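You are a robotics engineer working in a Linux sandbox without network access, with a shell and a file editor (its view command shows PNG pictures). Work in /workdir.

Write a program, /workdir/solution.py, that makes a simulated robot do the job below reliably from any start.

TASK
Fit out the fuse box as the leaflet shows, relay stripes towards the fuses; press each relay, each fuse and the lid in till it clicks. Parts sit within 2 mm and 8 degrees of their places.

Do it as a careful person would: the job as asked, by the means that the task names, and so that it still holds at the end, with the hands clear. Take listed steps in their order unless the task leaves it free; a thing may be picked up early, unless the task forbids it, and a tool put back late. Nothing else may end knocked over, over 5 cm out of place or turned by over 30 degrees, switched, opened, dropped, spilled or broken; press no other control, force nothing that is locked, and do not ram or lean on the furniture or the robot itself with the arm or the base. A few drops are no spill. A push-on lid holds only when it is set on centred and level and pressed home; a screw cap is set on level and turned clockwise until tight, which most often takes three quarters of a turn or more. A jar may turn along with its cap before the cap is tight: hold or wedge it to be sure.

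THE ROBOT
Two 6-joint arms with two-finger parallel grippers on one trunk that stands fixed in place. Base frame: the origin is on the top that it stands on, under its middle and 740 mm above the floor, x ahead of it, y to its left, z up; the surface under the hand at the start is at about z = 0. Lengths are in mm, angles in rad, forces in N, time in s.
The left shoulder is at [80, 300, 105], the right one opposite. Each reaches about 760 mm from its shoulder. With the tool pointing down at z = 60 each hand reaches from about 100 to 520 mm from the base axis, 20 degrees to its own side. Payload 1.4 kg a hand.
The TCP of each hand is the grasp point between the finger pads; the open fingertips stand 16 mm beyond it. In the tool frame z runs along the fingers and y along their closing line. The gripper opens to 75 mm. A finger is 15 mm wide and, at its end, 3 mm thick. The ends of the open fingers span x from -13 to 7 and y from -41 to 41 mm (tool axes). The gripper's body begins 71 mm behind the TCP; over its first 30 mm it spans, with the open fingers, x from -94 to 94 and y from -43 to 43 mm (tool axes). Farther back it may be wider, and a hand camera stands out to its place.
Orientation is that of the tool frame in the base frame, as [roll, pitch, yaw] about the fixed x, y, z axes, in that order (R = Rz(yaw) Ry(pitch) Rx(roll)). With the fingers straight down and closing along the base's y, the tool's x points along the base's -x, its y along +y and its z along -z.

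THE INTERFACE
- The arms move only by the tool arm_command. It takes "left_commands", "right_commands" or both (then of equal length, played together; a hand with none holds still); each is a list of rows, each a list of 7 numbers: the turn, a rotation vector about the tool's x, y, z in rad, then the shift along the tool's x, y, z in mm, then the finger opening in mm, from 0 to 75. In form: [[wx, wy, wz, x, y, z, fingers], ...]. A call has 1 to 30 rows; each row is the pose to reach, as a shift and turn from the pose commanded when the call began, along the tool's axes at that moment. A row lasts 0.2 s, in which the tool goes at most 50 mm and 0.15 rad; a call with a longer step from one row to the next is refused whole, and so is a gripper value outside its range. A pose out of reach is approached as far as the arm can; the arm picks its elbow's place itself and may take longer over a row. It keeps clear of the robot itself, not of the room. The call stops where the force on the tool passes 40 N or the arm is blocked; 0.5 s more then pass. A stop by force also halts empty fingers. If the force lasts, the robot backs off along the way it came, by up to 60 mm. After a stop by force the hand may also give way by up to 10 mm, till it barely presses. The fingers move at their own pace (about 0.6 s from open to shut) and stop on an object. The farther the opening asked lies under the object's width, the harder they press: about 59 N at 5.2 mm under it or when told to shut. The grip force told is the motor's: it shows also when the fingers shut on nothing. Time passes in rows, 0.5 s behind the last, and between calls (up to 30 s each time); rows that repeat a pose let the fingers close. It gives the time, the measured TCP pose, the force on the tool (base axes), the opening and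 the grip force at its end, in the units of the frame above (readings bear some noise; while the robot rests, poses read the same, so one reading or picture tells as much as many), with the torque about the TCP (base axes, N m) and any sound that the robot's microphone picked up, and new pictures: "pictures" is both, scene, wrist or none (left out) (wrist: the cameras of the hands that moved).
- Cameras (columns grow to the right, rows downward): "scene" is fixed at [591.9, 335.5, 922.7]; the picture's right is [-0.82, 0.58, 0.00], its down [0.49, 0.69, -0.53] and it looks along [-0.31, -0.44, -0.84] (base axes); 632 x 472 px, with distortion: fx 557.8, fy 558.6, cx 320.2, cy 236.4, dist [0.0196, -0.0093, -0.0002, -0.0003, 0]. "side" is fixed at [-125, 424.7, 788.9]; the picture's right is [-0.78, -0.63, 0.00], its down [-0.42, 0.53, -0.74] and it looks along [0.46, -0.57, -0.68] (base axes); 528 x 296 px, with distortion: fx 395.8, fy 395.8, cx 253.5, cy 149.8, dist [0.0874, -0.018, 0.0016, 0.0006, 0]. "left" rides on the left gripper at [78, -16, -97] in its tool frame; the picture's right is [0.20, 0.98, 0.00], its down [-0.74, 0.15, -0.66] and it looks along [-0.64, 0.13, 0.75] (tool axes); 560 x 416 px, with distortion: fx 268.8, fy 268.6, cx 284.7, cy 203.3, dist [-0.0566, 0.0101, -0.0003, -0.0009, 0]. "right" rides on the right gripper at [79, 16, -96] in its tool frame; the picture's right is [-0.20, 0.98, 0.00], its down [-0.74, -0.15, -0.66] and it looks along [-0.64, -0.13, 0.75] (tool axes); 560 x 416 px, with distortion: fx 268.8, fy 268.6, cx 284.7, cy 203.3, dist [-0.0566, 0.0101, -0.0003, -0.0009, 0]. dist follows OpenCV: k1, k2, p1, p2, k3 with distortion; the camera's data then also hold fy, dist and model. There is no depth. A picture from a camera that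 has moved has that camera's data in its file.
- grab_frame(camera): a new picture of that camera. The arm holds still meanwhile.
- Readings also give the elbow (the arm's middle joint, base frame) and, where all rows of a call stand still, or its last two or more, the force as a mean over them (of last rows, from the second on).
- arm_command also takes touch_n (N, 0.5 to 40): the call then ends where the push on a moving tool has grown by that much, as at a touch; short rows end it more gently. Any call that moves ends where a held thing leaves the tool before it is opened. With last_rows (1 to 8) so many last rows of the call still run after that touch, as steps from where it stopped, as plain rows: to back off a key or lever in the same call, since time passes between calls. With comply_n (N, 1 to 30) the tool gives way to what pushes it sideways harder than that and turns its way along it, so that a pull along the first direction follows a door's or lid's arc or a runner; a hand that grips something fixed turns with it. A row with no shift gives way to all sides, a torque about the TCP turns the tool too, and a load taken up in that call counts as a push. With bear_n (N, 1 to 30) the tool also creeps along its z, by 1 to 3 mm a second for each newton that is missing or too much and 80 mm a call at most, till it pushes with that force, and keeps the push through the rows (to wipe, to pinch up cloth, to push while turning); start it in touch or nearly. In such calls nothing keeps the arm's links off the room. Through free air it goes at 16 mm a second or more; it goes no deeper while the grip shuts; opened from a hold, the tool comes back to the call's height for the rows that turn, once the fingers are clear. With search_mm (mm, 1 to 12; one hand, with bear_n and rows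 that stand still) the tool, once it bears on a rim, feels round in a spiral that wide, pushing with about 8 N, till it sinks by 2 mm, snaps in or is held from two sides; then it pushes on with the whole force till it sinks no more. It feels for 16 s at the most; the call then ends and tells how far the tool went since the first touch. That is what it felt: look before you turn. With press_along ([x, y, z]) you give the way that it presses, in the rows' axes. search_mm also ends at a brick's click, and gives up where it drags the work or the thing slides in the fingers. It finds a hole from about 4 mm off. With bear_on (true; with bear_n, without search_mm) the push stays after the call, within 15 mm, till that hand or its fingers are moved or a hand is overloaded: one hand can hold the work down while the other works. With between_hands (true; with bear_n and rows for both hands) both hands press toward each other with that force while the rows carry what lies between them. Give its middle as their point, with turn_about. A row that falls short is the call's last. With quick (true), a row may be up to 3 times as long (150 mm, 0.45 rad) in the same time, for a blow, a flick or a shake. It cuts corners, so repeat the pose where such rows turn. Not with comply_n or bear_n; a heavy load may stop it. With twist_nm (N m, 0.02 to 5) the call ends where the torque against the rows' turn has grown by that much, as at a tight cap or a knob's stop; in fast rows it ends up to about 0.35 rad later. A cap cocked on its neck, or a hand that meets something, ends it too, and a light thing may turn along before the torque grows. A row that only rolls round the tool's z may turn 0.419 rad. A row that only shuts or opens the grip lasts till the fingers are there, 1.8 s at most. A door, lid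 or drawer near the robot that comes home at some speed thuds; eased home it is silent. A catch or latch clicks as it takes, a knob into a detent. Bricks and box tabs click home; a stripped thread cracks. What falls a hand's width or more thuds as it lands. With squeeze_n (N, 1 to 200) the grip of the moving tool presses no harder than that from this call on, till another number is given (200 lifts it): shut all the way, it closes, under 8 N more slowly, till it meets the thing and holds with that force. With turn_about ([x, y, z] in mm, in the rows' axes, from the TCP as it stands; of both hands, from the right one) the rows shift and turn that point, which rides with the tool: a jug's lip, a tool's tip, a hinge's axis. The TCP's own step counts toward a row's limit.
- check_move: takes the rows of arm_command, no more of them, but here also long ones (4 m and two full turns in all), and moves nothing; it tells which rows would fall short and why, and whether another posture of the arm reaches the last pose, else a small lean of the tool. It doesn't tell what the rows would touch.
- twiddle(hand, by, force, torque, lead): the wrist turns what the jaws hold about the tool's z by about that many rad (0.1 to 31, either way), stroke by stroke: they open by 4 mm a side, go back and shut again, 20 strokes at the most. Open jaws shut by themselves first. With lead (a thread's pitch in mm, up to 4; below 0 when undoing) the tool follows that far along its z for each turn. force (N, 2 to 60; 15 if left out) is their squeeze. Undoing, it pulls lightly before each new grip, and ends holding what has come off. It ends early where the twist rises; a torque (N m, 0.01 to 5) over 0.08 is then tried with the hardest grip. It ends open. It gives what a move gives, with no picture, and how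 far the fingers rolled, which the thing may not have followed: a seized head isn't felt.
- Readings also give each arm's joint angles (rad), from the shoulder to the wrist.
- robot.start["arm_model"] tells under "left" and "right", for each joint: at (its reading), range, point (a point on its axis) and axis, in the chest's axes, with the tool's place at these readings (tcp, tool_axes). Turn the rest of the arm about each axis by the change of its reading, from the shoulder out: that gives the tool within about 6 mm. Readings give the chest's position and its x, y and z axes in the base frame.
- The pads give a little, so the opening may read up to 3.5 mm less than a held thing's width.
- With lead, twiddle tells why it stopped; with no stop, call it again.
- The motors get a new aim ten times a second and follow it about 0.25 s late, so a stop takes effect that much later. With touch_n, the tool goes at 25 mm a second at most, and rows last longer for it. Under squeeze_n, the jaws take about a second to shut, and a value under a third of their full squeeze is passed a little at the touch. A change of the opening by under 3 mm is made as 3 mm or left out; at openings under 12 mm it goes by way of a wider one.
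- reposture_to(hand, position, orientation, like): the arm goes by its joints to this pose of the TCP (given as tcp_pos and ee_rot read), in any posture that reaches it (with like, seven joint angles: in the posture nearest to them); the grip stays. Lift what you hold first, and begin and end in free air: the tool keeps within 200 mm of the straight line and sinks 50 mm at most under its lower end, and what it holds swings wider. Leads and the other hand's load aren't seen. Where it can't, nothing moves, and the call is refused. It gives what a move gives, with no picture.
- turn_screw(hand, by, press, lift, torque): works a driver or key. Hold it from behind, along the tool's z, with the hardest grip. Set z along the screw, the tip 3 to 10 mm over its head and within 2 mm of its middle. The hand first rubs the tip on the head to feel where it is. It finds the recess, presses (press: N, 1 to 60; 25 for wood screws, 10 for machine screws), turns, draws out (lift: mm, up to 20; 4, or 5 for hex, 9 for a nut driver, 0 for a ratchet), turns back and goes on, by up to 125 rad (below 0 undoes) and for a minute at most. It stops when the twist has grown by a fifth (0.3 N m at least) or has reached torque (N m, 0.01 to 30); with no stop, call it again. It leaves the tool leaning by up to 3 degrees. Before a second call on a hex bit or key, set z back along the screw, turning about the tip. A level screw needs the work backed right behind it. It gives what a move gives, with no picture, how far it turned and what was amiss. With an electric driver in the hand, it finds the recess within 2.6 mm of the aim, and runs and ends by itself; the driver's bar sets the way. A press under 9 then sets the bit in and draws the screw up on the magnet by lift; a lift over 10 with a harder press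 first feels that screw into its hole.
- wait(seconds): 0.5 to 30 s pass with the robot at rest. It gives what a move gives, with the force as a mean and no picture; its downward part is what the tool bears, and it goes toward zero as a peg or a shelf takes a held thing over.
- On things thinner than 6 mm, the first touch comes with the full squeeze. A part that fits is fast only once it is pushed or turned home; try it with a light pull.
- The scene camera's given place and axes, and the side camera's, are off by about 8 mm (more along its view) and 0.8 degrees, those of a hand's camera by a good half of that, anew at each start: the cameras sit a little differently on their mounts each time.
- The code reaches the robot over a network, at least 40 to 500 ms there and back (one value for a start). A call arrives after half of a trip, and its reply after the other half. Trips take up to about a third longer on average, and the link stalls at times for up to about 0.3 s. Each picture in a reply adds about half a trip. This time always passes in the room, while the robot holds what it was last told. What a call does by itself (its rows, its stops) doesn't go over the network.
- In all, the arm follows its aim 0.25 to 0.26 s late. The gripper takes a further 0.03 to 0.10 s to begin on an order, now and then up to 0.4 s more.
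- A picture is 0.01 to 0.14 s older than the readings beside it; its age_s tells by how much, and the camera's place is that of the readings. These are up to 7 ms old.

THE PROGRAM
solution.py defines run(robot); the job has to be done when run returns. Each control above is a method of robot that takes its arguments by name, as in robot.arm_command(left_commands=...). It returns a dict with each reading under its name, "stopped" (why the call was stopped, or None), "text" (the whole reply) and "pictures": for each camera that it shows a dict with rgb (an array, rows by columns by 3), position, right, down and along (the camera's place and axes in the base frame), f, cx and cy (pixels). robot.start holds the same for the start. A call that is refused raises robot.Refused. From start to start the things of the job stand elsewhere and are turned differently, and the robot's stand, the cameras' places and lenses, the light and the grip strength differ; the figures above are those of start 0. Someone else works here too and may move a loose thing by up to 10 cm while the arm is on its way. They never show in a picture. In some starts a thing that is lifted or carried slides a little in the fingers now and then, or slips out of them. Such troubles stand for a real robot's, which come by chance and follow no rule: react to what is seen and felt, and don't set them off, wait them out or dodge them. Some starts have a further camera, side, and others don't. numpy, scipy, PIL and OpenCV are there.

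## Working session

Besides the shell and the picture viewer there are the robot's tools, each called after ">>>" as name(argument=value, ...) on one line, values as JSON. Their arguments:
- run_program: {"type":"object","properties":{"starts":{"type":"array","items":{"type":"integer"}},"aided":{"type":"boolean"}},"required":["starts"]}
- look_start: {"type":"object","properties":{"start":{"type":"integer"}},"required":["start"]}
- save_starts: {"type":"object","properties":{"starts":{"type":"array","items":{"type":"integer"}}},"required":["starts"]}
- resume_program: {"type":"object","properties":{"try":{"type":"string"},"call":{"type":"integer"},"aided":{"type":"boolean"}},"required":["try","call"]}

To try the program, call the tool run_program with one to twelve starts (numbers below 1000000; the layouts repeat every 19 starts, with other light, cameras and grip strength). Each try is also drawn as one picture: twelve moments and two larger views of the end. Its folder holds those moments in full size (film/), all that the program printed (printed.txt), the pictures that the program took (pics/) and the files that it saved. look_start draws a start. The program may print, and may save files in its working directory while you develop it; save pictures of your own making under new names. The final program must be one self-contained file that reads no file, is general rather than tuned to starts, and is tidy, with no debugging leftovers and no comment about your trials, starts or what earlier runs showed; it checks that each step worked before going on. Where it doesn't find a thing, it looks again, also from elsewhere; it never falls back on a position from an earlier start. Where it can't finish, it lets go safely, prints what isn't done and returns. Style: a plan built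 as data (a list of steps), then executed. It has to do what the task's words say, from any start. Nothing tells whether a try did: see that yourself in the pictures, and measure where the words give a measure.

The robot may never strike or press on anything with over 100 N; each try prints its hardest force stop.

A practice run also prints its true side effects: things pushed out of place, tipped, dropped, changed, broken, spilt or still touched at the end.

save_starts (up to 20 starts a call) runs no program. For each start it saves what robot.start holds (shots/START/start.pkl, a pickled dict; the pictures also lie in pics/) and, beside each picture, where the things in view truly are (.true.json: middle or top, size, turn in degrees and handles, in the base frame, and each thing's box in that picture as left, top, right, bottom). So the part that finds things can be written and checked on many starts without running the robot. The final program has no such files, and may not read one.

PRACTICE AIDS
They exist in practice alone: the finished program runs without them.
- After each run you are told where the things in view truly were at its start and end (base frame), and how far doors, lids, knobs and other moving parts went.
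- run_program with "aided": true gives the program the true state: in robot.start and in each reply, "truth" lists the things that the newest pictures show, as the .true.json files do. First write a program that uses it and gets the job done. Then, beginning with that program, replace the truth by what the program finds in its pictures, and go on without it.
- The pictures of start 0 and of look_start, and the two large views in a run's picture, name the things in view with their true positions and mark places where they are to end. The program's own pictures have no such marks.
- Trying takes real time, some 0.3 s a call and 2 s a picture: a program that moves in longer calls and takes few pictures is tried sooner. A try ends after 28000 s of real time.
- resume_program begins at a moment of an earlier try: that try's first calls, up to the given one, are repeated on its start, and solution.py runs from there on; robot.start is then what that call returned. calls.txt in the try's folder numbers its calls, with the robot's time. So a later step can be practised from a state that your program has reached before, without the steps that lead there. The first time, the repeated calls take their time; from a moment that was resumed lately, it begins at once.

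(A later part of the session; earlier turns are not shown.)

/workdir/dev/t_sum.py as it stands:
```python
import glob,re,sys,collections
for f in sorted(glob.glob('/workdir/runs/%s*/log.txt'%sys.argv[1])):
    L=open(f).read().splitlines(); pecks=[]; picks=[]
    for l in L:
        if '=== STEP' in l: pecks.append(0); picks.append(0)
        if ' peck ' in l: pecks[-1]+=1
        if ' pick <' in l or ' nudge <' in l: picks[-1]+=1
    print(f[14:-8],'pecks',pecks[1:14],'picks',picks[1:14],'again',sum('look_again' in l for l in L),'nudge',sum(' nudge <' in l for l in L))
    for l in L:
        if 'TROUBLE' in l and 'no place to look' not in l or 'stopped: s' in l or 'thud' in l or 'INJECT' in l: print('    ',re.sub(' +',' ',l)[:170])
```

>>> run_program(starts=[109,110,111,112,113,114,115,116,117,118,119,121], aided=true)

```text
start 109: the program ran to its end; ended at 1702 s after 821 calls; force stops 0; side effects: none; picture: runs/039_start109/film.png
truly, at the start (base frame, mm): fuse box middle [336.0, -155.0, 25.0], turned 14.0 degrees; red fuse middle [272.0, -13.0, 4.0], turned -162.0 degrees; yellow fuse middle [434.0, 282.0, 4.0], turned -75.0 degrees; green fuse middle [500.0, 158.0, 4.0], turned 89.0 degrees; blue fuse middle [158.0, 223.0, 4.0], turned -116.0 degrees; yellow fuse middle [587.0, 231.0, 4.0], turned -125.0 degrees; orange fuse middle [314.0, 160.0, 24.0], turned 89.0 degrees; green fuse middle [314.0, 115.0, 24.0], turned 89.0 degrees; red fuse middle [315.0, 288.0, 4.0], turned -171.0 degrees; grey relay middle [377.0, 169.0, 28.0], turned 89.0 degrees; white relay middle [377.0, 105.0, 28.0], turned 89.0 degrees; grey relay middle [547.0, 126.0, 14.0], turned -60.0 degrees; teal relay middle [448.0, -8.0, 14.0], turned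 -159.0 degrees; clear lid middle [382.0, -424.0, 40.0], turned 70.0 degrees; lid board middle [312.0, -390.0, 5.0], turned -98.0 degrees; fuse and relay board middle [344.0, 138.0, 10.0], turned -91.0 degrees
truly, at the end (base frame, mm): fuse box middle [336.0, -155.0, 25.0], turned 14.0 degrees; red fuse middle [237.0, -207.0, 55.0], turned -166.0 degrees; yellow fuse middle [267.0, -200.0, 55.0], turned 14.0 degrees; green fuse middle [297.0, -192.0, 55.0], turned -166.0 degrees; blue fuse middle [327.0, -185.0, 54.0], turned 14.0 degrees; yellow fuse middle [357.0, -178.0, 55.0], turned -166.0 degrees; orange fuse middle [388.0, -170.0, 55.0], turned 14.0 degrees; green fuse middle [418.0, -163.0, 54.0], turned 14.0 degrees; red fuse middle [448.0, -156.0, 55.0], turned -166.0 degrees; grey relay middle [239.0, -148.0, 58.0], turned -166.0 degrees; white relay middle [299.0, -133.0, 58.0], turned -166.0 degrees; grey relay middle [359.0, -119.0, 58.0], turned -167.0 degrees; teal relay middle [419.0, -104.0, 58.0], turned -167.0 degrees; clear lid middle [336.0, -155.0, 71.0], turned 14.0 degrees; red plug middle [257.0, 472.0, 8.0], turned 0.0 degrees; lid board middle [312.0, -390.0, 5.0], turned -98.0 degrees
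reached 15 call 821 t 1702 cpu 98

start 110: the program ran to its end; ended at 1552 s after 837 calls; force stops 0; side effects: none; picture: runs/039_start110/film.png
truly, at the start (base frame, mm): fuse box middle [281.0, -98.0, 25.0], turned -6.0 degrees; red fuse middle [550.0, 258.0, 4.0], turned 85.0 degrees; yellow fuse middle [98.0, 65.0, 4.0], turned -78.0 degrees; green fuse middle [126.0, 215.0, 4.0], turned 121.0 degrees; blue fuse middle [277.0, 357.0, 4.0], turned 147.0 degrees; yellow fuse middle [288.0, 17.0, 4.0], turned 125.0 degrees; orange fuse middle [324.0, 162.0, 24.0], turned 90.0 degrees; green fuse middle [324.0, 117.0, 24.0], turned 90.0 degrees; red fuse middle [276.0, 302.0, 4.0], turned 12.0 degrees; grey relay middle [387.0, 172.0, 28.0], turned 90.0 degrees; white relay middle [387.0, 108.0, 28.0], turned 90.0 degrees; grey relay middle [498.0, 83.0, 14.0], turned 101.0 degrees; teal relay middle [417.0, 266.0, 14.0], turned -18.0 degrees; clear lid middle [334.0, -430.0, 40.0], turned 65.0 degrees; fuse and relay board middle [354.0, 140.0, 10.0], turned -90.0 degrees; lid board middle [377.0, -462.0, 5.0], turned -91.0 degrees
truly, at the end (base frame, mm): fuse box middle [281.0, -98.0, 25.0], turned -6.0 degrees; red fuse middle [386.0, -136.0, 55.0], turned -6.0 degrees; yellow fuse middle [294.0, -127.0, 55.0], turned 174.0 degrees; green fuse middle [355.0, -133.0, 54.0], turned 174.0 degrees; blue fuse middle [263.0, -123.0, 55.0], turned 174.0 degrees; yellow fuse middle [201.0, -117.0, 55.0], turned 174.0 degrees; orange fuse middle [325.0, -130.0, 54.0], turned -6.0 degrees; green fuse middle [232.0, -120.0, 55.0], turned 174.0 degrees; red fuse middle [170.0, -114.0, 55.0], turned -6.0 degrees; grey relay middle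 [192.0, -59.0, 58.0], turned 174.0 degrees; white relay middle [253.0, -65.0, 58.0], turned 174.0 degrees; grey relay middle [315.0, -71.0, 58.0], turned 174.0 degrees; teal relay middle [377.0, -78.0, 58.0], turned 174.0 degrees; clear lid middle [281.0, -98.0, 71.0], turned -6.0 degrees; red plug middle [257.0, 472.0, 8.0], turned 0.0 degrees; red plug middle [292.0, 507.0, 8.0], turned 0.0 degrees
fuse 6, orange: the orange fuse is no longer where it was
reached 15 call 837 t 1552 cpu 99

start 111: the program ran to its end; ended at 1803 s after 872 calls; force stops 0; side effects: none; picture: runs/039_start111/film.png
truly, at the start (base frame, mm): fuse box middle [260.0, -40.0, 25.0], turned -90.0 degrees; red fuse middle [77.0, 61.0, 4.0], turned -56.0 degrees; yellow fuse middle [351.0, 395.0, 4.0], turned 61.0 degrees; green fuse middle [408.0, 17.0, 4.0], turned -21.0 degrees; blue fuse middle [138.0, 50.0, 4.0], turned -106.0 degrees; yellow fuse middle [460.0, 279.0, 4.0], turned 50.0 degrees; orange fuse middle [274.0, 262.0, 24.0], turned 90.0 degrees; green fuse middle [274.0, 217.0, 24.0], turned 90.0 degrees; red fuse middle [402.0, -97.0, 4.0], turned -31.0 degrees; grey relay middle [337.0, 272.0, 28.0], turned 90.0 degrees; white relay middle [337.0, 208.0, 28.0], turned 90.0 degrees; grey relay middle [467.0, 229.0, 14.0], turned -12.0 degrees; teal relay middle [454.0, 331.0, 14.0], turned -16.0 degrees; clear lid middle [271.0, -337.0, 40.0], turned -5.0 degrees; fuse and relay board middle [304.0, 240.0, 10.0], turned -90.0 degrees; lid board middle [271.0, -337.0, 5.0], turned -95.0 degrees
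truly, at the end (base frame, mm): fuse box middle [260.0, -40.0, 25.0], turned -90.0 degrees; red fuse middle [233.0, -149.0, 55.0], turned 90.0 degrees; yellow fuse middle [233.0, -56.0, 55.0], turned 90.0 degrees; green fuse middle [233.0, -118.0, 55.0], turned 90.0 degrees; blue fuse middle [233.0, -25.0, 54.0], turned 90.0 degrees; yellow fuse middle [233.0, 37.0, 55.0], turned -90.0 degrees; orange fuse middle [233.0, -87.0, 55.0], turned 90.0 degrees; green fuse middle [233.0, 6.0, 55.0], turned 90.0 degrees; red fuse middle [233.0, 68.0, 55.0], turned -90.0 degrees; grey relay middle [290.0, -71.0, 58.0], turned 91.0 degrees; white relay middle [290.0, -9.0, 58.0], turned 90.0 degrees; grey relay middle [290.0, 53.0, 58.0], turned 90.0 degrees; teal relay middle [290.0, -133.0, 58.0], turned 90.0 degrees; clear lid middle [260.0, -40.0, 71.0], turned 90.0 degrees; lid board middle [271.0, -337.0, 5.0], turned -95.0 degrees; red plug middle [207.0, 572.0, 8.0], turned 0.0 degrees
reached 15 call 872 t 1803 cpu 116

start 112: the program ran to its end; ended at 2253 s after 1161 calls; force stops 0; side effects: none; picture: runs/039_start112/film.png
truly, at the start (base frame, mm): fuse box middle [347.0, -121.0, 25.0], turned -163.0 degrees; red fuse middle [262.0, 76.0, 4.0], turned 97.0 degrees; yellow fuse middle [444.0, 46.0, 4.0], turned 100.0 degrees; green fuse middle [118.0, 28.0, 4.0], turned 48.0 degrees; blue fuse middle [554.0, 182.0, 4.0], turned 135.0 degrees; yellow fuse middle [426.0, 353.0, 4.0], turned 15.0 degrees; orange fuse middle [324.0, 213.0, 24.0], turned 90.0 degrees; green fuse middle [324.0, 168.0, 24.0], turned 90.0 degrees; red fuse middle [307.0, 20.0, 4.0], turned -94.0 degrees; grey relay middle [387.0, 222.0, 28.0],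 turned 90.0 degrees; white relay middle [387.0, 158.0, 28.0], turned 90.0 degrees; grey relay middle [532.0, 264.0, 14.0], turned 134.0 degrees; teal relay middle [217.0, 124.0, 14.0], turned 94.0 degrees; clear lid middle [339.0, -408.0, 40.0], turned -95.0 degrees; lid board middle [345.0, -362.0, 5.0], turned -95.0 degrees; fuse and relay board middle [355.0, 190.0, 10.0], turned -90.0 degrees
truly, at the end (base frame, mm): fuse box middle [347.0, -121.0, 25.0], turned -163.0 degrees; red fuse middle [262.0, 76.0, 4.0], turned 97.0 degrees; yellow fuse middle [324.0, -100.0, 55.0], turned -163.0 degrees; green fuse middle [384.0, -82.0, 55.0], turned -163.0 degrees; blue fuse middle [354.0, -91.0, 55.0], turned -163.0 degrees; yellow fuse middle [414.0, -73.0, 55.0], turned 17.0 degrees; orange fuse middle [324.0, 212.0, 24.0], turned 90.0 degrees; green fuse middle [324.0, 168.0, 24.0], turned 90.0 degrees; red fuse middle [443.0, -64.0, 55.0], turned 17.0 degrees; grey relay middle [326.0, -159.0, 58.0], turned 17.0 degrees; white relay middle [385.0, -141.0, 58.0], turned 16.0 degrees; grey relay middle [445.0, -123.0, 58.0], turned 16.0 degrees; teal relay middle [266.0, -176.0, 58.0], turned 16.0 degrees; clear lid middle [339.0, -408.0, 40.0], turned -95.0 degrees; lid board middle [345.0, -362.0, 5.0], turned -95.0 degrees; red plug middle [257.0, 522.0, 8.0], turned 0.0 degrees
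fuse 6, orange: the orange fuse is no longer where it was
fuse 6, orange: no orange fuse is to be seen
fuse 6, orange: no orange fuse is to be seen
fuse 6, orange: no orange fuse is to be seen
fuse 6, orange: no orange fuse is to be seen
GAVE UP at 10 fuse 6, orange call 1159

start 113: the program ran to its end; ended at 1545 s after 832 calls; force stops 0; side effects: none; picture: runs/039_start113/film.png
truly, at the start (base frame, mm): fuse box middle [270.0, -60.0, 25.0], turned -40.0 degrees; red fuse middle [188.0, 407.0, 4.0], turned -156.0 degrees; yellow fuse middle [585.0, 248.0, 4.0], turned 152.0 degrees; green fuse middle [463.0, 39.0, 4.0], turned 66.0 degrees; blue fuse middle [261.0, 391.0, 4.0], turned -135.0 degrees; yellow fuse middle [412.0, 364.0, 4.0], turned -53.0 degrees; orange fuse middle [324.0, 262.0, 24.0], turned 90.0 degrees; green fuse middle [324.0, 217.0, 24.0], turned 90.0 degrees; red fuse middle [480.0, 106.0, 4.0], turned -81.0 degrees; grey relay middle [387.0, 272.0, 28.0], turned 90.0 degrees; white relay middle [387.0, 208.0, 28.0], turned 90.0 degrees; grey relay middle [394.0, 119.0, 14.0], turned 173.0 degrees; teal relay middle [497.0, 322.0, 14.0], turned 84.0 degrees; clear lid middle [311.0, -355.0, 40.0], turned 155.0 degrees; lid board middle [355.0, -308.0, 5.0], turned -88.0 degrees; fuse and relay board middle [354.0, 240.0, 10.0], turned -90.0 degrees
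truly, at the end (base frame, mm): fuse box middle [270.0, -60.0, 25.0], turned -40.0 degrees; red fuse middle [336.0, -151.0, 55.0], turned 140.0 degrees; yellow fuse middle [264.0, -91.0, 55.0], turned 140.0 degrees; green fuse middle [217.0, -51.0, 55.0], turned 140.0 degrees; blue fuse middle [241.0, -71.0, 55.0], turned 140.0 degrees; yellow fuse middle [193.0, -31.0, 55.0], turned 140.0 degrees; orange fuse middle [288.0, -111.0, 55.0], turned -40.0 degrees; green fuse middle [312.0, -131.0, 55.0], turned 140.0 degrees; red fuse middle [169.0, -11.0, 55.0], turned 140.0 degrees; grey relay middle [218.0, 23.0, 58.0], turned 140.0 degrees; white relay middle [266.0, -17.0, 58.0], turned 140.0 degrees; grey relay middle [313.0, -57.0, 58.0], turned 140.0 degrees; teal relay middle [361.0, -97.0, 58.0], turned 140.0 degrees; clear lid middle [270.0, -60.0, 71.0], turned 140.0 degrees; lid board middle [355.0, -308.0, 5.0], turned -88.0 degrees; red plug middle [257.0, 572.0, 8.0], turned 0.0 degrees
reached 15 call 832 t 1545 cpu 114

start 114: the program ran to its end; ended at 1793 s after 900 calls; force stops 0; side effects: none; picture: runs/039_start114/film.png
truly, at the start (base frame, mm): fuse box middle [310.0, -190.0, 25.0], turned -90.0 degrees; red fuse middle [410.0, -51.0, 4.0], turned 2.0 degrees; yellow fuse middle [129.0, -90.0, 4.0], turned -120.0 degrees; green fuse middle [501.0, 72.0, 4.0], turned 76.0 degrees; blue fuse middle [202.0, -164.0, 4.0], turned 39.0 degrees; yellow fuse middle [358.0, 224.0, 4.0], turned -18.0 degrees; orange fuse middle [324.0, 112.0, 24.0], turned 90.0 degrees; green fuse middle [324.0, 67.0, 24.0], turned 90.0 degrees; red fuse middle [466.0, -32.0, 4.0], turned -165.0 degrees; grey relay middle [387.0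, 122.0, 28.0], turned 90.0 degrees; white relay middle [387.0, 58.0, 28.0], turned 90.0 degrees; grey relay middle [449.0, -119.0, 14.0], turned -157.0 degrees; teal relay middle [282.0, 202.0, 14.0], turned 19.0 degrees; clear lid middle [309.0, -490.0, 40.0], turned 156.0 degrees; lid board middle [356.0, -443.0, 5.0], turned -90.0 degrees; black plug middle [327.0, 467.0, 8.0], turned 0.0 degrees
truly, at the end (base frame, mm): fuse box middle [310.0, -190.0, 25.0], turned -90.0 degrees; red fuse middle [283.0, -82.0, 55.0], turned -90.0 degrees; yellow fuse middle [283.0, -206.0, 55.0], turned -90.0 degrees; green fuse middle [283.0, -268.0, 55.0], turned 90.0 degrees; blue fuse middle [283.0, -175.0, 55.0], turned -90.0 degrees; yellow fuse middle [283.0, -113.0, 55.0], turned -90.0 degrees; orange fuse middle [283.0, -237.0, 55.0], turned -90.0 degrees; green fuse middle [283.0, -144.0, 55.0], turned 90.0 degrees; red fuse middle [283.0, -299.0, 55.0], turned 90.0 degrees; grey relay middle [340.0, -97.0, 58.0], turned 90.0 degrees; white relay middle [340.0, -159.0, 58.0], turned 90.0 degrees; grey relay middle [340.0, -221.0, 58.0], turned 90.0 degrees; teal relay middle [340.0, -283.0, 58.0], turned 90.0 degrees; clear lid middle [310.0, -190.0, 71.0], turned -90.0 degrees; lid board middle [356.0, -443.0, 5.0], turned -90.0 degrees
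reached 15 call 900 t 1793 cpu 133

start 115: the program ran to its end; ended at 1946 s after 966 calls; force stops 1, the hardest at 40 N; side effects: none; picture: runs/039_start115/film.png
truly, at the start (base frame, mm): fuse box middle [356.0, -124.0, 25.0], turned -174.0 degrees; red fuse middle [120.0, 232.0, 4.0], turned 155.0 degrees; yellow fuse middle [407.0, 27.0, 4.0], turned -86.0 degrees; green fuse middle [531.0, 89.0, 4.0], turned 135.0 degrees; blue fuse middle [214.0, 167.0, 4.0], turned 96.0 degrees; yellow fuse middle [187.0, 36.0, 4.0], turned 97.0 degrees; orange fuse middle [324.0, 163.0, 24.0], turned 90.0 degrees; red fuse middle [445.0, 295.0, 4.0], turned -106.0 degrees; grey relay middle [387.0, 172.0, 28.0], turned 90.0 degrees; white relay middle [387.0, 108.0, 28.0], turned 90.0 degrees; grey relay middle [517.0, 205.0, 14.0], turned -123.0 degrees; teal relay middle [338.0, 296.0, 14.0], turned -61.0 degrees; clear lid middle [309.0, -408.0, 40.0], turned 153.0 degrees; lid board middle [306.0, -383.0, 5.0], turned -102.0 degrees; fuse and relay board middle [355.0, 140.0, 10.0], turned -90.0 degrees; red plug middle [257.0, 472.0, 8.0], turned 0.0 degrees
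truly, at the end (base frame, mm): fuse box middle [356.0, -124.0, 25.0], turned -174.0 degrees; red fuse middle [245.0, -109.0, 55.0], turned 6.0 degrees; yellow fuse middle [338.0, -99.0, 55.0], turned 6.0 degrees; green fuse middle [399.0, -92.0, 55.0], turned -174.0 degrees; blue fuse middle [369.0, -96.0, 55.0], turned 6.0 degrees; yellow fuse middle [430.0, -89.0, 55.0], turned -174.0 degrees; orange fuse middle [307.0, -102.0, 54.0], turned 6.0 degrees; green fuse middle [276.0, -105.0, 55.0], turned 6.0 degrees; red fuse middle [461.0, -86.0, 55.0], turned 6.0 degrees; grey relay middle [328.0, -157.0, 58.0], turned 6.0 degrees; white relay middle [390.0, -151.0, 58.0], turned 6.0 degrees; grey relay middle [452.0, -144.0, 58.0], turned 6.0 degrees; teal relay middle [267.0, -163.0, 58.0], turned 6.0 degrees; clear lid middle [356.0, -124.0, 71.0], turned -174.0 degrees; red plug middle [257.0, 472.0, 8.0], turned 0.0 degrees; lid board middle [306.0, -383.0, 5.0], turned -102.0 degrees
relay 3, grey: the grey relay is no longer where it was
reached 15 call 966 t 1946 cpu 137

start 116: the program ran to its end; ended at 1603 s after 795 calls; force stops 0; side effects: none; picture: runs/039_start116/film.png
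truly, at the start (base frame, mm): fuse box middle [329.0, -57.0, 25.0], turned -19.0 degrees; red fuse middle [411.0, 382.0, 4.0], turned -26.0 degrees; yellow fuse middle [198.0, 275.0, 4.0], turned 117.0 degrees; green fuse middle [55.0, 98.0, 4.0], turned 116.0 degrees; blue fuse middle [335.0, 106.0, 4.0], turned 7.0 degrees; yellow fuse middle [440.0, 98.0, 4.0], turned -166.0 degrees; orange fuse middle [324.0, 262.0, 24.0], turned 90.0 degrees; green fuse middle [324.0, 217.0, 24.0], turned 90.0 degrees; red fuse middle [283.0, 379.0, 4.0], turned 166.0 degrees; grey relay middle [387.0, 272.0, 28.0], turned 90.0 degrees; white relay middle [387.0, 208.0, 28.0], turned 90.0 degrees; grey relay middle [503.0, 155.0, 14.0], turned -98.0 degrees; teal relay middle [456.0, 359.0, 14.0], turned 35.0 degrees; clear lid middle [309.0, -302.0, 40.0], turned 162.0 degrees; fuse and relay board middle [354.0, 240.0, 10.0], turned -90.0 degrees; lid board middle [344.0, -327.0, 5.0], turned -100.0 degrees
truly, at the end (base frame, mm): fuse box middle [329.0, -57.0, 25.0], turned -19.0 degrees; red fuse middle [218.0, -48.0, 55.0], turned 161.0 degrees; yellow fuse middle [335.0, -88.0, 55.0], turned 161.0 degrees; green fuse middle [276.0, -68.0, 55.0], turned 161.0 degrees; blue fuse middle [306.0, -78.0, 55.0], turned -19.0 degrees; yellow fuse middle [247.0, -58.0, 55.0], turned 161.0 degrees; orange fuse middle [364.0, -98.0, 55.0], turned -19.0 degrees; green fuse middle [394.0, -108.0, 55.0], turned 161.0 degrees; red fuse middle [423.0, -118.0, 55.0], turned 161.0 degrees; grey relay middle [250.0, 1.0, 58.0], turned 161.0 degrees; white relay middle [309.0, -19.0, 58.0], turned 161.0 degrees; grey relay middle [368.0, -39.0, 58.0], turned 161.0 degrees; teal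 relay middle [427.0, -59.0, 58.0], turned 161.0 degrees; clear lid middle [329.0, -57.0, 71.0], turned 161.0 degrees; lid board middle [344.0, -327.0, 5.0], turned -100.0 degrees; red plug middle [257.0, 572.0, 8.0], turned 0.0 degrees
fuse 3, green: no free way
reached 15 call 795 t 1603 cpu 101

start 117: the program ran to its end; ended at 1718 s after 868 calls; force stops 0; side effects: none; picture: runs/039_start117/film.png
truly, at the start (base frame, mm): fuse box middle [310.0, -40.0, 25.0], turned -90.0 degrees; red fuse middle [165.0, 37.0, 4.0], turned 107.0 degrees; yellow fuse middle [272.0, 366.0, 4.0], turned 89.0 degrees; green fuse middle [462.0, 20.0, 4.0], turned 24.0 degrees; blue fuse middle [170.0, 380.0, 4.0], turned 174.0 degrees; yellow fuse middle [342.0, 396.0, 4.0], turned 48.0 degrees; orange fuse middle [324.0, 262.0, 24.0], turned 90.0 degrees; green fuse middle [324.0, 217.0, 24.0], turned 90.0 degrees; red fuse middle [534.0, 325.0, 4.0], turned -63.0 degrees; grey relay middle [387.0, 272.0, 28.0], turned 90.0 degrees; white relay middle [387.0, 208.0, 28.0], turned 90.0 degrees; grey relay middle [497.0, 203.0, 14.0], turned 96.0 degrees; teal relay middle [498.0, 104.0, 14.0], turned 22.0 degrees; clear lid middle [312.0, -367.0, 40.0], turned 142.0 degrees; fuse and relay board middle [354.0, 240.0, 10.0], turned -90.0 degrees; lid board middle [348.0, -324.0, 5.0], turned -90.0 degrees
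truly, at the end (base frame, mm): fuse box middle [310.0, -40.0, 25.0], turned -90.0 degrees; red fuse middle [283.0, 68.0, 55.0], turned 90.0 degrees; yellow fuse middle [283.0, -56.0, 55.0], turned -90.0 degrees; green fuse middle [283.0, -118.0, 55.0], turned 90.0 degrees; blue fuse middle [283.0, -25.0, 55.0], turned -90.0 degrees; yellow fuse middle [283.0, 37.0, 55.0], turned -90.0 degrees; orange fuse middle [283.0, -87.0, 55.0], turned 90.0 degrees; green fuse middle [283.0, 6.0, 55.0], turned 90.0 degrees; red fuse middle [283.0, -149.0, 55.0], turned 90.0 degrees; grey relay middle [340.0, 53.0, 58.0], turned 89.0 degrees; white relay middle [340.0, -9.0, 58.0], turned 90.0 degrees; grey relay middle [340.0, -71.0, 58.0], turned 90.0 degrees; teal relay middle [340.0, -133.0, 58.0], turned 89.0 degrees; clear lid middle [310.0, -40.0, 71.0], turned -90.0 degrees; lid board middle [348.0, -324.0, 5.0], turned -90.0 degrees; red plug middle [257.0, 572.0, 8.0], turned 0.0 degrees
relay 4, teal: the teal relay is no longer where it was
reached 15 call 868 t 1718 cpu 115

start 118: the program ran to its end; ended at 1607 s after 856 calls; force stops 0; side effects: none; picture: runs/039_start118/film.png
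truly, at the start (base frame, mm): fuse box middle [310.0, -90.0, 25.0], turned -90.0 degrees; red fuse middle [585.0, 264.0, 4.0], turned -74.0 degrees; yellow fuse middle [184.0, 18.0, 4.0], turned -116.0 degrees; green fuse middle [101.0, 29.0, 4.0], turned 96.0 degrees; blue fuse middle [371.0, 348.0, 4.0], turned -91.0 degrees; yellow fuse middle [436.0, 6.0, 4.0], turned 47.0 degrees; orange fuse middle [324.0, 213.0, 24.0], turned 90.0 degrees; green fuse middle [324.0, 168.0, 24.0], turned 90.0 degrees; red fuse middle [496.0, 64.0, 4.0], turned -107.0 degrees; grey relay middle [387.0, 222.0, 28.0], turned 90.0 degrees; white relay middle [387.0, 158.0, 28.0], turned 90.0 degrees; grey relay middle [168.0, 291.0, 14.0], turned 156.0 degrees; teal relay middle [272.0, 306.0, 14.0], turned 166.0 degrees; clear lid middle [350.0, -360.0, 40.0], turned 173.0 degrees; lid board middle [362.0, -392.0, 5.0], turned -90.0 degrees; fuse and relay board middle [355.0, 190.0, 10.0], turned -90.0 degrees
truly, at the end (base frame, mm): fuse box middle [310.0, -90.0, 25.0], turned -90.0 degrees; red fuse middle [283.0, 18.0, 55.0], turned -90.0 degrees; yellow fuse middle [283.0, -13.0, 54.0], turned 90.0 degrees; green fuse middle [283.0, -44.0, 55.0], turned -90.0 degrees; blue fuse middle [283.0, -75.0, 55.0], turned -90.0 degrees; yellow fuse middle [283.0, -106.0, 55.0], turned 90.0 degrees; orange fuse middle [283.0, -137.0, 55.0], turned 90.0 degrees; green fuse middle [283.0, -168.0, 55.0], turned 90.0 degrees; red fuse middle [283.0, -199.0, 55.0], turned -90.0 degrees; grey relay middle [340.0, 3.0, 58.0], turned 89.0 degrees; white relay middle [340.0, -59.0, 58.0], turned 90.0 degrees; grey relay middle [340.0, -121.0, 58.0], turned 90.0 degrees; teal relay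 middle [340.0, -183.0, 58.0], turned 90.0 degrees; clear lid middle [310.0, -90.0, 71.0], turned -90.0 degrees; lid board middle [362.0, -392.0, 5.0], turned -90.0 degrees; red plug middle [257.0, 522.0, 8.0], turned 0.0 degrees
reached 15 call 856 t 1607 cpu 106

start 119: the program ran to its end; ended at 1503 s after 788 calls; force stops 0; side effects: none; picture: runs/039_start119/film.png
truly, at the start (base frame, mm): fuse box middle [214.0, -206.0, 25.0], turned 81.0 degrees; red fuse middle [103.0, 162.0, 4.0], turned -18.0 degrees; yellow fuse middle [287.0, 294.0, 4.0], turned 7.0 degrees; green fuse middle [338.0, 257.0, 4.0], turned -168.0 degrees; blue fuse middle [403.0, -50.0, 4.0], turned 70.0 degrees; yellow fuse middle [219.0, 204.0, 4.0], turned 97.0 degrees; orange fuse middle [274.0, 112.0, 24.0], turned 90.0 degrees; green fuse middle [274.0, 67.0, 24.0], turned 90.0 degrees; red fuse middle [343.0, -142.0, 4.0], turned -150.0 degrees; grey relay middle [337.0, 122.0, 28.0], turned 90.0 degrees; white relay middle [337.0, 58.0, 28.0], turned 90.0 degrees; grey relay middle [251.0, 224.0, 14.0], turned 97.0 degrees; teal relay middle [473.0, 104.0, 14.0], turned 87.0 degrees; clear lid middle [311.0, -519.0, 40.0], turned 33.0 degrees; fuse box leaflet middle [563.0, -148.0, 133.0], turned -85.0 degrees; lid board middle [309.0, -470.0, 5.0], turned -86.0 degrees
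truly, at the end (base frame, mm): fuse box middle [214.0, -206.0, 25.0], turned 81.0 degrees; red fuse middle [224.0, -317.0, 54.0], turned -99.0 degrees; yellow fuse middle [229.0, -287.0, 55.0], turned 81.0 degrees; green fuse middle [233.0, -256.0, 55.0], turned 81.0 degrees; blue fuse middle [238.0, -225.0, 55.0], turned 81.0 degrees; yellow fuse middle [243.0, -195.0, 55.0], turned 81.0 degrees; orange fuse middle [248.0, -164.0, 55.0], turned -99.0 degrees; green fuse middle [253.0, -134.0, 55.0], turned 81.0 degrees; red fuse middle [257.0, -103.0, 55.0], turned 81.0 degrees; grey relay middle [189.0, -171.0, 58.0], turned -99.0 degrees; white relay middle [180.0, -232.0, 58.0], turned -99.0 degrees; grey relay middle [170.0, -293.0, 58.0], turned -100.0 degrees; teal relay middle [199.0, -109.0, 58.0], turned -99.0 degrees; clear lid middle [214.0, -206.0, 71.0], turned 81.0 degrees; lid board middle [309.0, -470.0, 5.0], turned -86.0 degrees; black plug middle [277.0, 467.0, 8.0], turned 0.0 degrees
fuse 2, yellow: the yellow fuse is no longer where it was
reached 15 call 788 t 1503 cpu 97

start 121: the program ran to its end; ended at 1844 s after 860 calls; force stops 0; side effects: none; picture: runs/039_start121/film.png
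truly, at the start (base frame, mm): fuse box middle [280.0, -140.0, 25.0], turned 18.0 degrees; red fuse middle [587.0, 130.0, 4.0], turned 70.0 degrees; yellow fuse middle [142.0, 216.0, 4.0], turned 1.0 degrees; green fuse middle [575.0, 213.0, 4.0], turned 82.0 degrees; blue fuse middle [471.0, -52.0, 4.0], turned -165.0 degrees; yellow fuse middle [423.0, 9.0, 4.0], turned 3.0 degrees; orange fuse middle [324.0, 162.0, 24.0], turned 90.0 degrees; green fuse middle [324.0, 117.0, 24.0], turned 90.0 degrees; red fuse middle [126.0, 47.0, 4.0], turned -104.0 degrees; grey relay middle [387.0, 172.0, 28.0], turned 90.0 degrees; white relay middle [387.0, 108.0, 28.0], turned 90.0 degrees; grey relay middle [515.0, 119.0, 14.0], turned -73.0 degrees; teal relay middle [447.0, 260.0, 14.0], turned 110.0 degrees; clear lid middle [328.0, -420.0, 40.0], turned -140.0 degrees; lid board middle [362.0, -375.0, 5.0], turned -91.0 degrees; fuse and relay board middle [354.0, 140.0, 10.0], turned -90.0 degrees
truly, at the end (base frame, mm): fuse box middle [280.0, -140.0, 25.0], turned 18.0 degrees; red fuse middle [392.0, -132.0, 55.0], turned -162.0 degrees; yellow fuse middle [303.0, -161.0, 55.0], turned -162.0 degrees; green fuse middle [362.0, -142.0, 54.0], turned 18.0 degrees; blue fuse middle [274.0, -171.0, 55.0], turned -162.0 degrees; yellow fuse middle [215.0, -190.0, 55.0], turned 18.0 degrees; orange fuse middle [333.0, -151.0, 54.0], turned 18.0 degrees; green fuse middle [244.0, -180.0, 55.0], turned 18.0 degrees; red fuse middle [185.0, -199.0, 54.0], turned 18.0 degrees; grey relay middle [182.0, -140.0, 58.0], turned -162.0 degrees; white relay middle [241.0, -121.0, 58.0], turned -162.0 degrees; grey relay middle [300.0, -102.0, 58.0], turned -162.0 degrees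; teal relay middle [359.0, -83.0, 58.0], turned -162.0 degrees; clear lid middle [280.0, -140.0, 71.0], turned -162.0 degrees; red plug middle [257.0, 472.0, 8.0], turned 0.0 degrees; lid board middle [362.0, -375.0, 5.0], turned -91.0 degrees
reached 15 call 860 t 1844 cpu 108
```

```bash
cd /workdir; python3 dev/t_sum.py 039 | cut -c1-200; grep -n "=== STEP 10" runs/039_start112/log.txt; grep " part <orange" runs/039_start112/log.txt; sed -n '/=== STEP 10/,$p' runs/039_start112/log.txt | grep -v "no place\|  face\|park" | sed 's/  */ /g' | cut -c1-170 | head -50
```

```text
039_start109 pecks [2, 2, 2, 2, 3, 4, 11, 3, 3, 2, 2, 4, 1] picks [2, 2, 2, 1, 1, 1, 1, 1, 1, 2, 2, 1, 1] again 0 nudge 0
039_start110 pecks [2, 2, 2, 2, 4, 5, 3, 8, 4, 2, 3, 2, 1] picks [2, 2, 2, 1, 1, 1, 2, 1, 1, 3, 2, 1, 1] again 0 nudge 0
      647 1208.1 TROUBLE the orange fuse is no longer where it was
039_start111 pecks [3, 4, 2, 2, 4, 4, 4, 2, 3, 5, 2, 2, 1] picks [2, 2, 2, 1, 2, 1, 2, 1, 1, 2, 2, 2, 1] again 0 nudge 1
039_start112 pecks [2, 2, 2, 2, 4, 4, 4, 2, 6, 0] picks [1, 2, 2, 2, 1, 1, 1, 1, 1, 1] again 9 nudge 0
      669 1282.9 TROUBLE the orange fuse is no longer where it was
      803 1548.1 TROUBLE no orange fuse is to be seen
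      922 1777.5 TROUBLE no orange fuse is to be seen
     1042 1999.5 TROUBLE no orange fuse is to be seen
     1159 2235.0 TROUBLE no orange fuse is to be seen
039_start113 pecks [2, 2, 2, 4, 4, 2, 2, 4, 4, 2, 4, 2, 1] picks [2, 2, 2, 2, 1, 1, 1, 1, 1, 2, 2, 2, 1] again 0 nudge 0
039_start114 pecks [2, 2, 2, 2, 3, 3, 4, 2, 2, 2, 2, 4, 1] picks [2, 2, 2, 2, 1, 1, 2, 2, 1, 2, 2, 2, 1] again 1 nudge 0
039_start115 pecks [3, 2, 2, 2, 18, 2, 5, 2, 5, 2, 2, 2, 1] picks [1, 2, 3, 1, 1, 1, 1, 2, 1, 2, 2, 3, 1] again 1 nudge 1
      207 425.5 !! arm_command stopped: stopped in row 3 (right hand): the force on the tool passed its limit at 40 N (the readings are from after the stop); the commanded pos
      239 494.4 TROUBLE the grey relay is no longer where it was
039_start116 pecks [2, 3, 2, 2, 2, 3, 3, 2, 2, 2, 3, 5, 1] picks [2, 2, 2, 1, 1, 1, 2, 1, 1, 2, 2, 1, 1] again 0 nudge 0
      436 894.4 TROUBLE no free way
039_start117 pecks [2, 2, 2, 2, 6, 2, 3, 2, 3, 3, 4, 5, 1] picks [2, 2, 2, 2, 1, 1, 2, 3, 1, 2, 2, 1, 1] again 0 nudge 0
      291 589.6 TROUBLE the teal relay is no longer where it was
039_start118 pecks [2, 2, 2, 2, 2, 2, 3, 2, 3, 3, 2, 2, 1] picks [2, 2, 2, 2, 2, 1, 2, 1, 2, 2, 2, 3, 1] again 0 nudge 1
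039_start119 pecks [4, 2, 2, 2, 3, 2, 2, 2, 5, 2, 2, 2, 1] picks [1, 2, 2, 1, 1, 2, 1, 1, 2, 2, 2, 2, 1] again 0 nudge 0
      369 711.6 TROUBLE the yellow fuse is no longer where it was
039_start121 pecks [2, 2, 2, 2, 2, 2, 4, 4, 3, 2, 7, 3, 1] picks [2, 2, 2, 1, 1, 1, 2, 2, 1, 2, 2, 3, 1] again 0 nudge 2
621: 587 1134.9  === STEP 10 fuse 6, orange
 587 1134.9 === STEP 10 fuse 6, orange
 587 1134.9 fit orange 6
 587 1134.9 fetch orange
 587 1134.9 pick_out orange
 587 1134.9 inspect <orange [323.9 211.2 31. ] z[-0. -0. 1.] fit0.49>
 602 1166.3 look_again
 602 1166.3 look_around left ()
 626 1202.6 look_around right list10
 652 1244.7 find_box right
 655 1250.7 view_box right pic 8
 655 1250.7 -> True
 655 1250.7 -> pic
 655 1250.7 take_stock list21
 655 1250.7 inspect <orange [323. 211.5 31. ] z[ 0. -0. 1.] fit0.46>
 664 1276.3 -> <orange [324.2 212.4 31. ] z[ 0. -0. 1.] fit0.40>
 664 1276.3 -> <orange [324.2 212.4 31. ] z[ 0. -0. 1.] fit0.40>
 666 1278.3 pick <orange [324.2 212.4 31. ] z[ 0. -0. 1.] fit0.40> <grip left w29 o43 ready0 s4.9>
 669 1282.9 follow moved [-0. 0. -0. 0. 0. 0.] <orange [324.2 212.4 31. ] z[ 0. -0. 1.] fit0.40> true orange fuse [324. 212. 24.]
 669 1282.9 TROUBLE the orange fuse is no longer where it was
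 669 1282.9 recover
 669 1282.9 fit orange 6
 669 1282.9 fetch orange
 669 1282.9 pick_out orange
 669 1282.9 inspect <orange [324.2 212.4 31. ] z[ 0. -0. 1.] fit0.40>
 682 1317.9 look_again
 682 1317.9 look_around left ()
 711 1362.3 look_around right list11
 745 1431.9 find_box right
 747 1434.2 view_box right pic 8
 747 1434.2 -> True
 747 1434.2 -> pic
 747 1434.2 take_stock list25
 747 1434.2 look_again
 747 1434.2 look_around left ()
 769 1485.1 look_around right list9
 801 1544.8 find_box right
 803 1548.1 view_box right pic 8
 803 1548.1 -> True
 803 1548.1 -> pic
 803 1548.1 take_stock list23
 803 1548.1 TROUBLE no orange fuse is to be seen
 803 1548.1 recover
 803 1548.1 fit orange 6
 803 1548.1 fetch orange
 803 1548.1 pick_out orange
 803 1548.1 look_again
 803 1548.1 look_around left ()
 824 1591.7 look_around right list9
 860 1653.0 find_box right
 864 1662.4 view_box right pic 8
```

```bash
cd /workdir; ls; ls runs | tail -20; ls runs/039_start112 runs/039_start112/o | head -100; wc -l src/*.py
```

```text
dev
dump.py
mont.py
pics
runs
shots
solution.py
src
start0
states
t.py
t2.py
t2b.py
t3.py
t4.py
v
038_start190
038_start191
038_start192
038_start193
038_start194
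038_start195
038_start197
038_start204
039_start109
039_start110
039_start111
039_start112
039_start113
039_start114
039_start115
039_start116
039_start117
039_start118
039_start119
039_start121
runs/039_start112:
calls.txt
d
film
film.png
log.txt
o
pics
printed.txt
solution.py
tape.pkl

runs/039_start112/o:
0095_follow.jpg
0100_held0.jpg
0103_held0.jpg
0107_offer.jpg
0112_held0.jpg
0116_offer.jpg
0123_held0.jpg
0125_held0.jpg
0127_held0.jpg
0130_held0.jpg
0146_follow.jpg
0151_held0.jpg
0161_follow.jpg
0166_held0.jpg
0169_held0.jpg
0173_offer.jpg
0180_held0.jpg
0182_held0.jpg
0184_held0.jpg
0187_held0.jpg
0203_follow.jpg
0208_held0.jpg
0219_follow.jpg
0224_held0.jpg
0228_held0.jpg
0232_offer.jpg
0239_held0.jpg
0241_held0.jpg
0243_held0.jpg
0246_held0.jpg
0266_follow.jpg
0271_held0.jpg
0280_follow.jpg
0285_held0.jpg
0288_held0.jpg
0292_offer.jpg
0299_held0.jpg
0301_held0.jpg
0303_held0.jpg
0306_held0.jpg
0323_follow.jpg
0328_held0.jpg
0331_held0.jpg
0335_offer.jpg
0342_held0.jpg
0344_held0.jpg
0346_held0.jpg
0349_held0.jpg
0354_held0.jpg
0359_held0.jpg
0375_follow.jpg
0380_held0.jpg
0383_held0.jpg
0387_offer.jpg
0394_held0.jpg
0396_held0.jpg
0398_held0.jpg
0401_held0.jpg
0414_held0.jpg
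0416_held0.jpg
0419_held0.jpg
0437_follow.jpg
0442_held0.jpg
0446_held0.jpg
0450_offer.jpg
0457_held0.jpg
0459_held0.jpg
0461_held0.jpg
0464_held0.jpg
0469_held0.jpg
0474_held0.jpg
0490_follow.jpg
0495_held0.jpg
0498_held0.jpg
0502_offer.jpg
0509_held0.jpg
0511_held0.jpg
0513_held0.jpg
0516_held0.jpg
0533_follow.jpg
0538_held0.jpg
0541_held0.jpg
0545_offer.jpg
0552_held0.jpg
0554_held0.jpg
0556_held0.jpg
0559_held0.jpg
   145 src/a_geo.py
    31 src/b_facts.py
   283 src/c_sight.py
   268 src/c_thing.py
   143 src/d_arm.py
   162 src/e_room.py
   215 src/f_rig.py
   220 src/g_scene.py
   204 src/h_plan.py
   292 src/i_bench.py
   445 src/j_job.py
  2408 total
```

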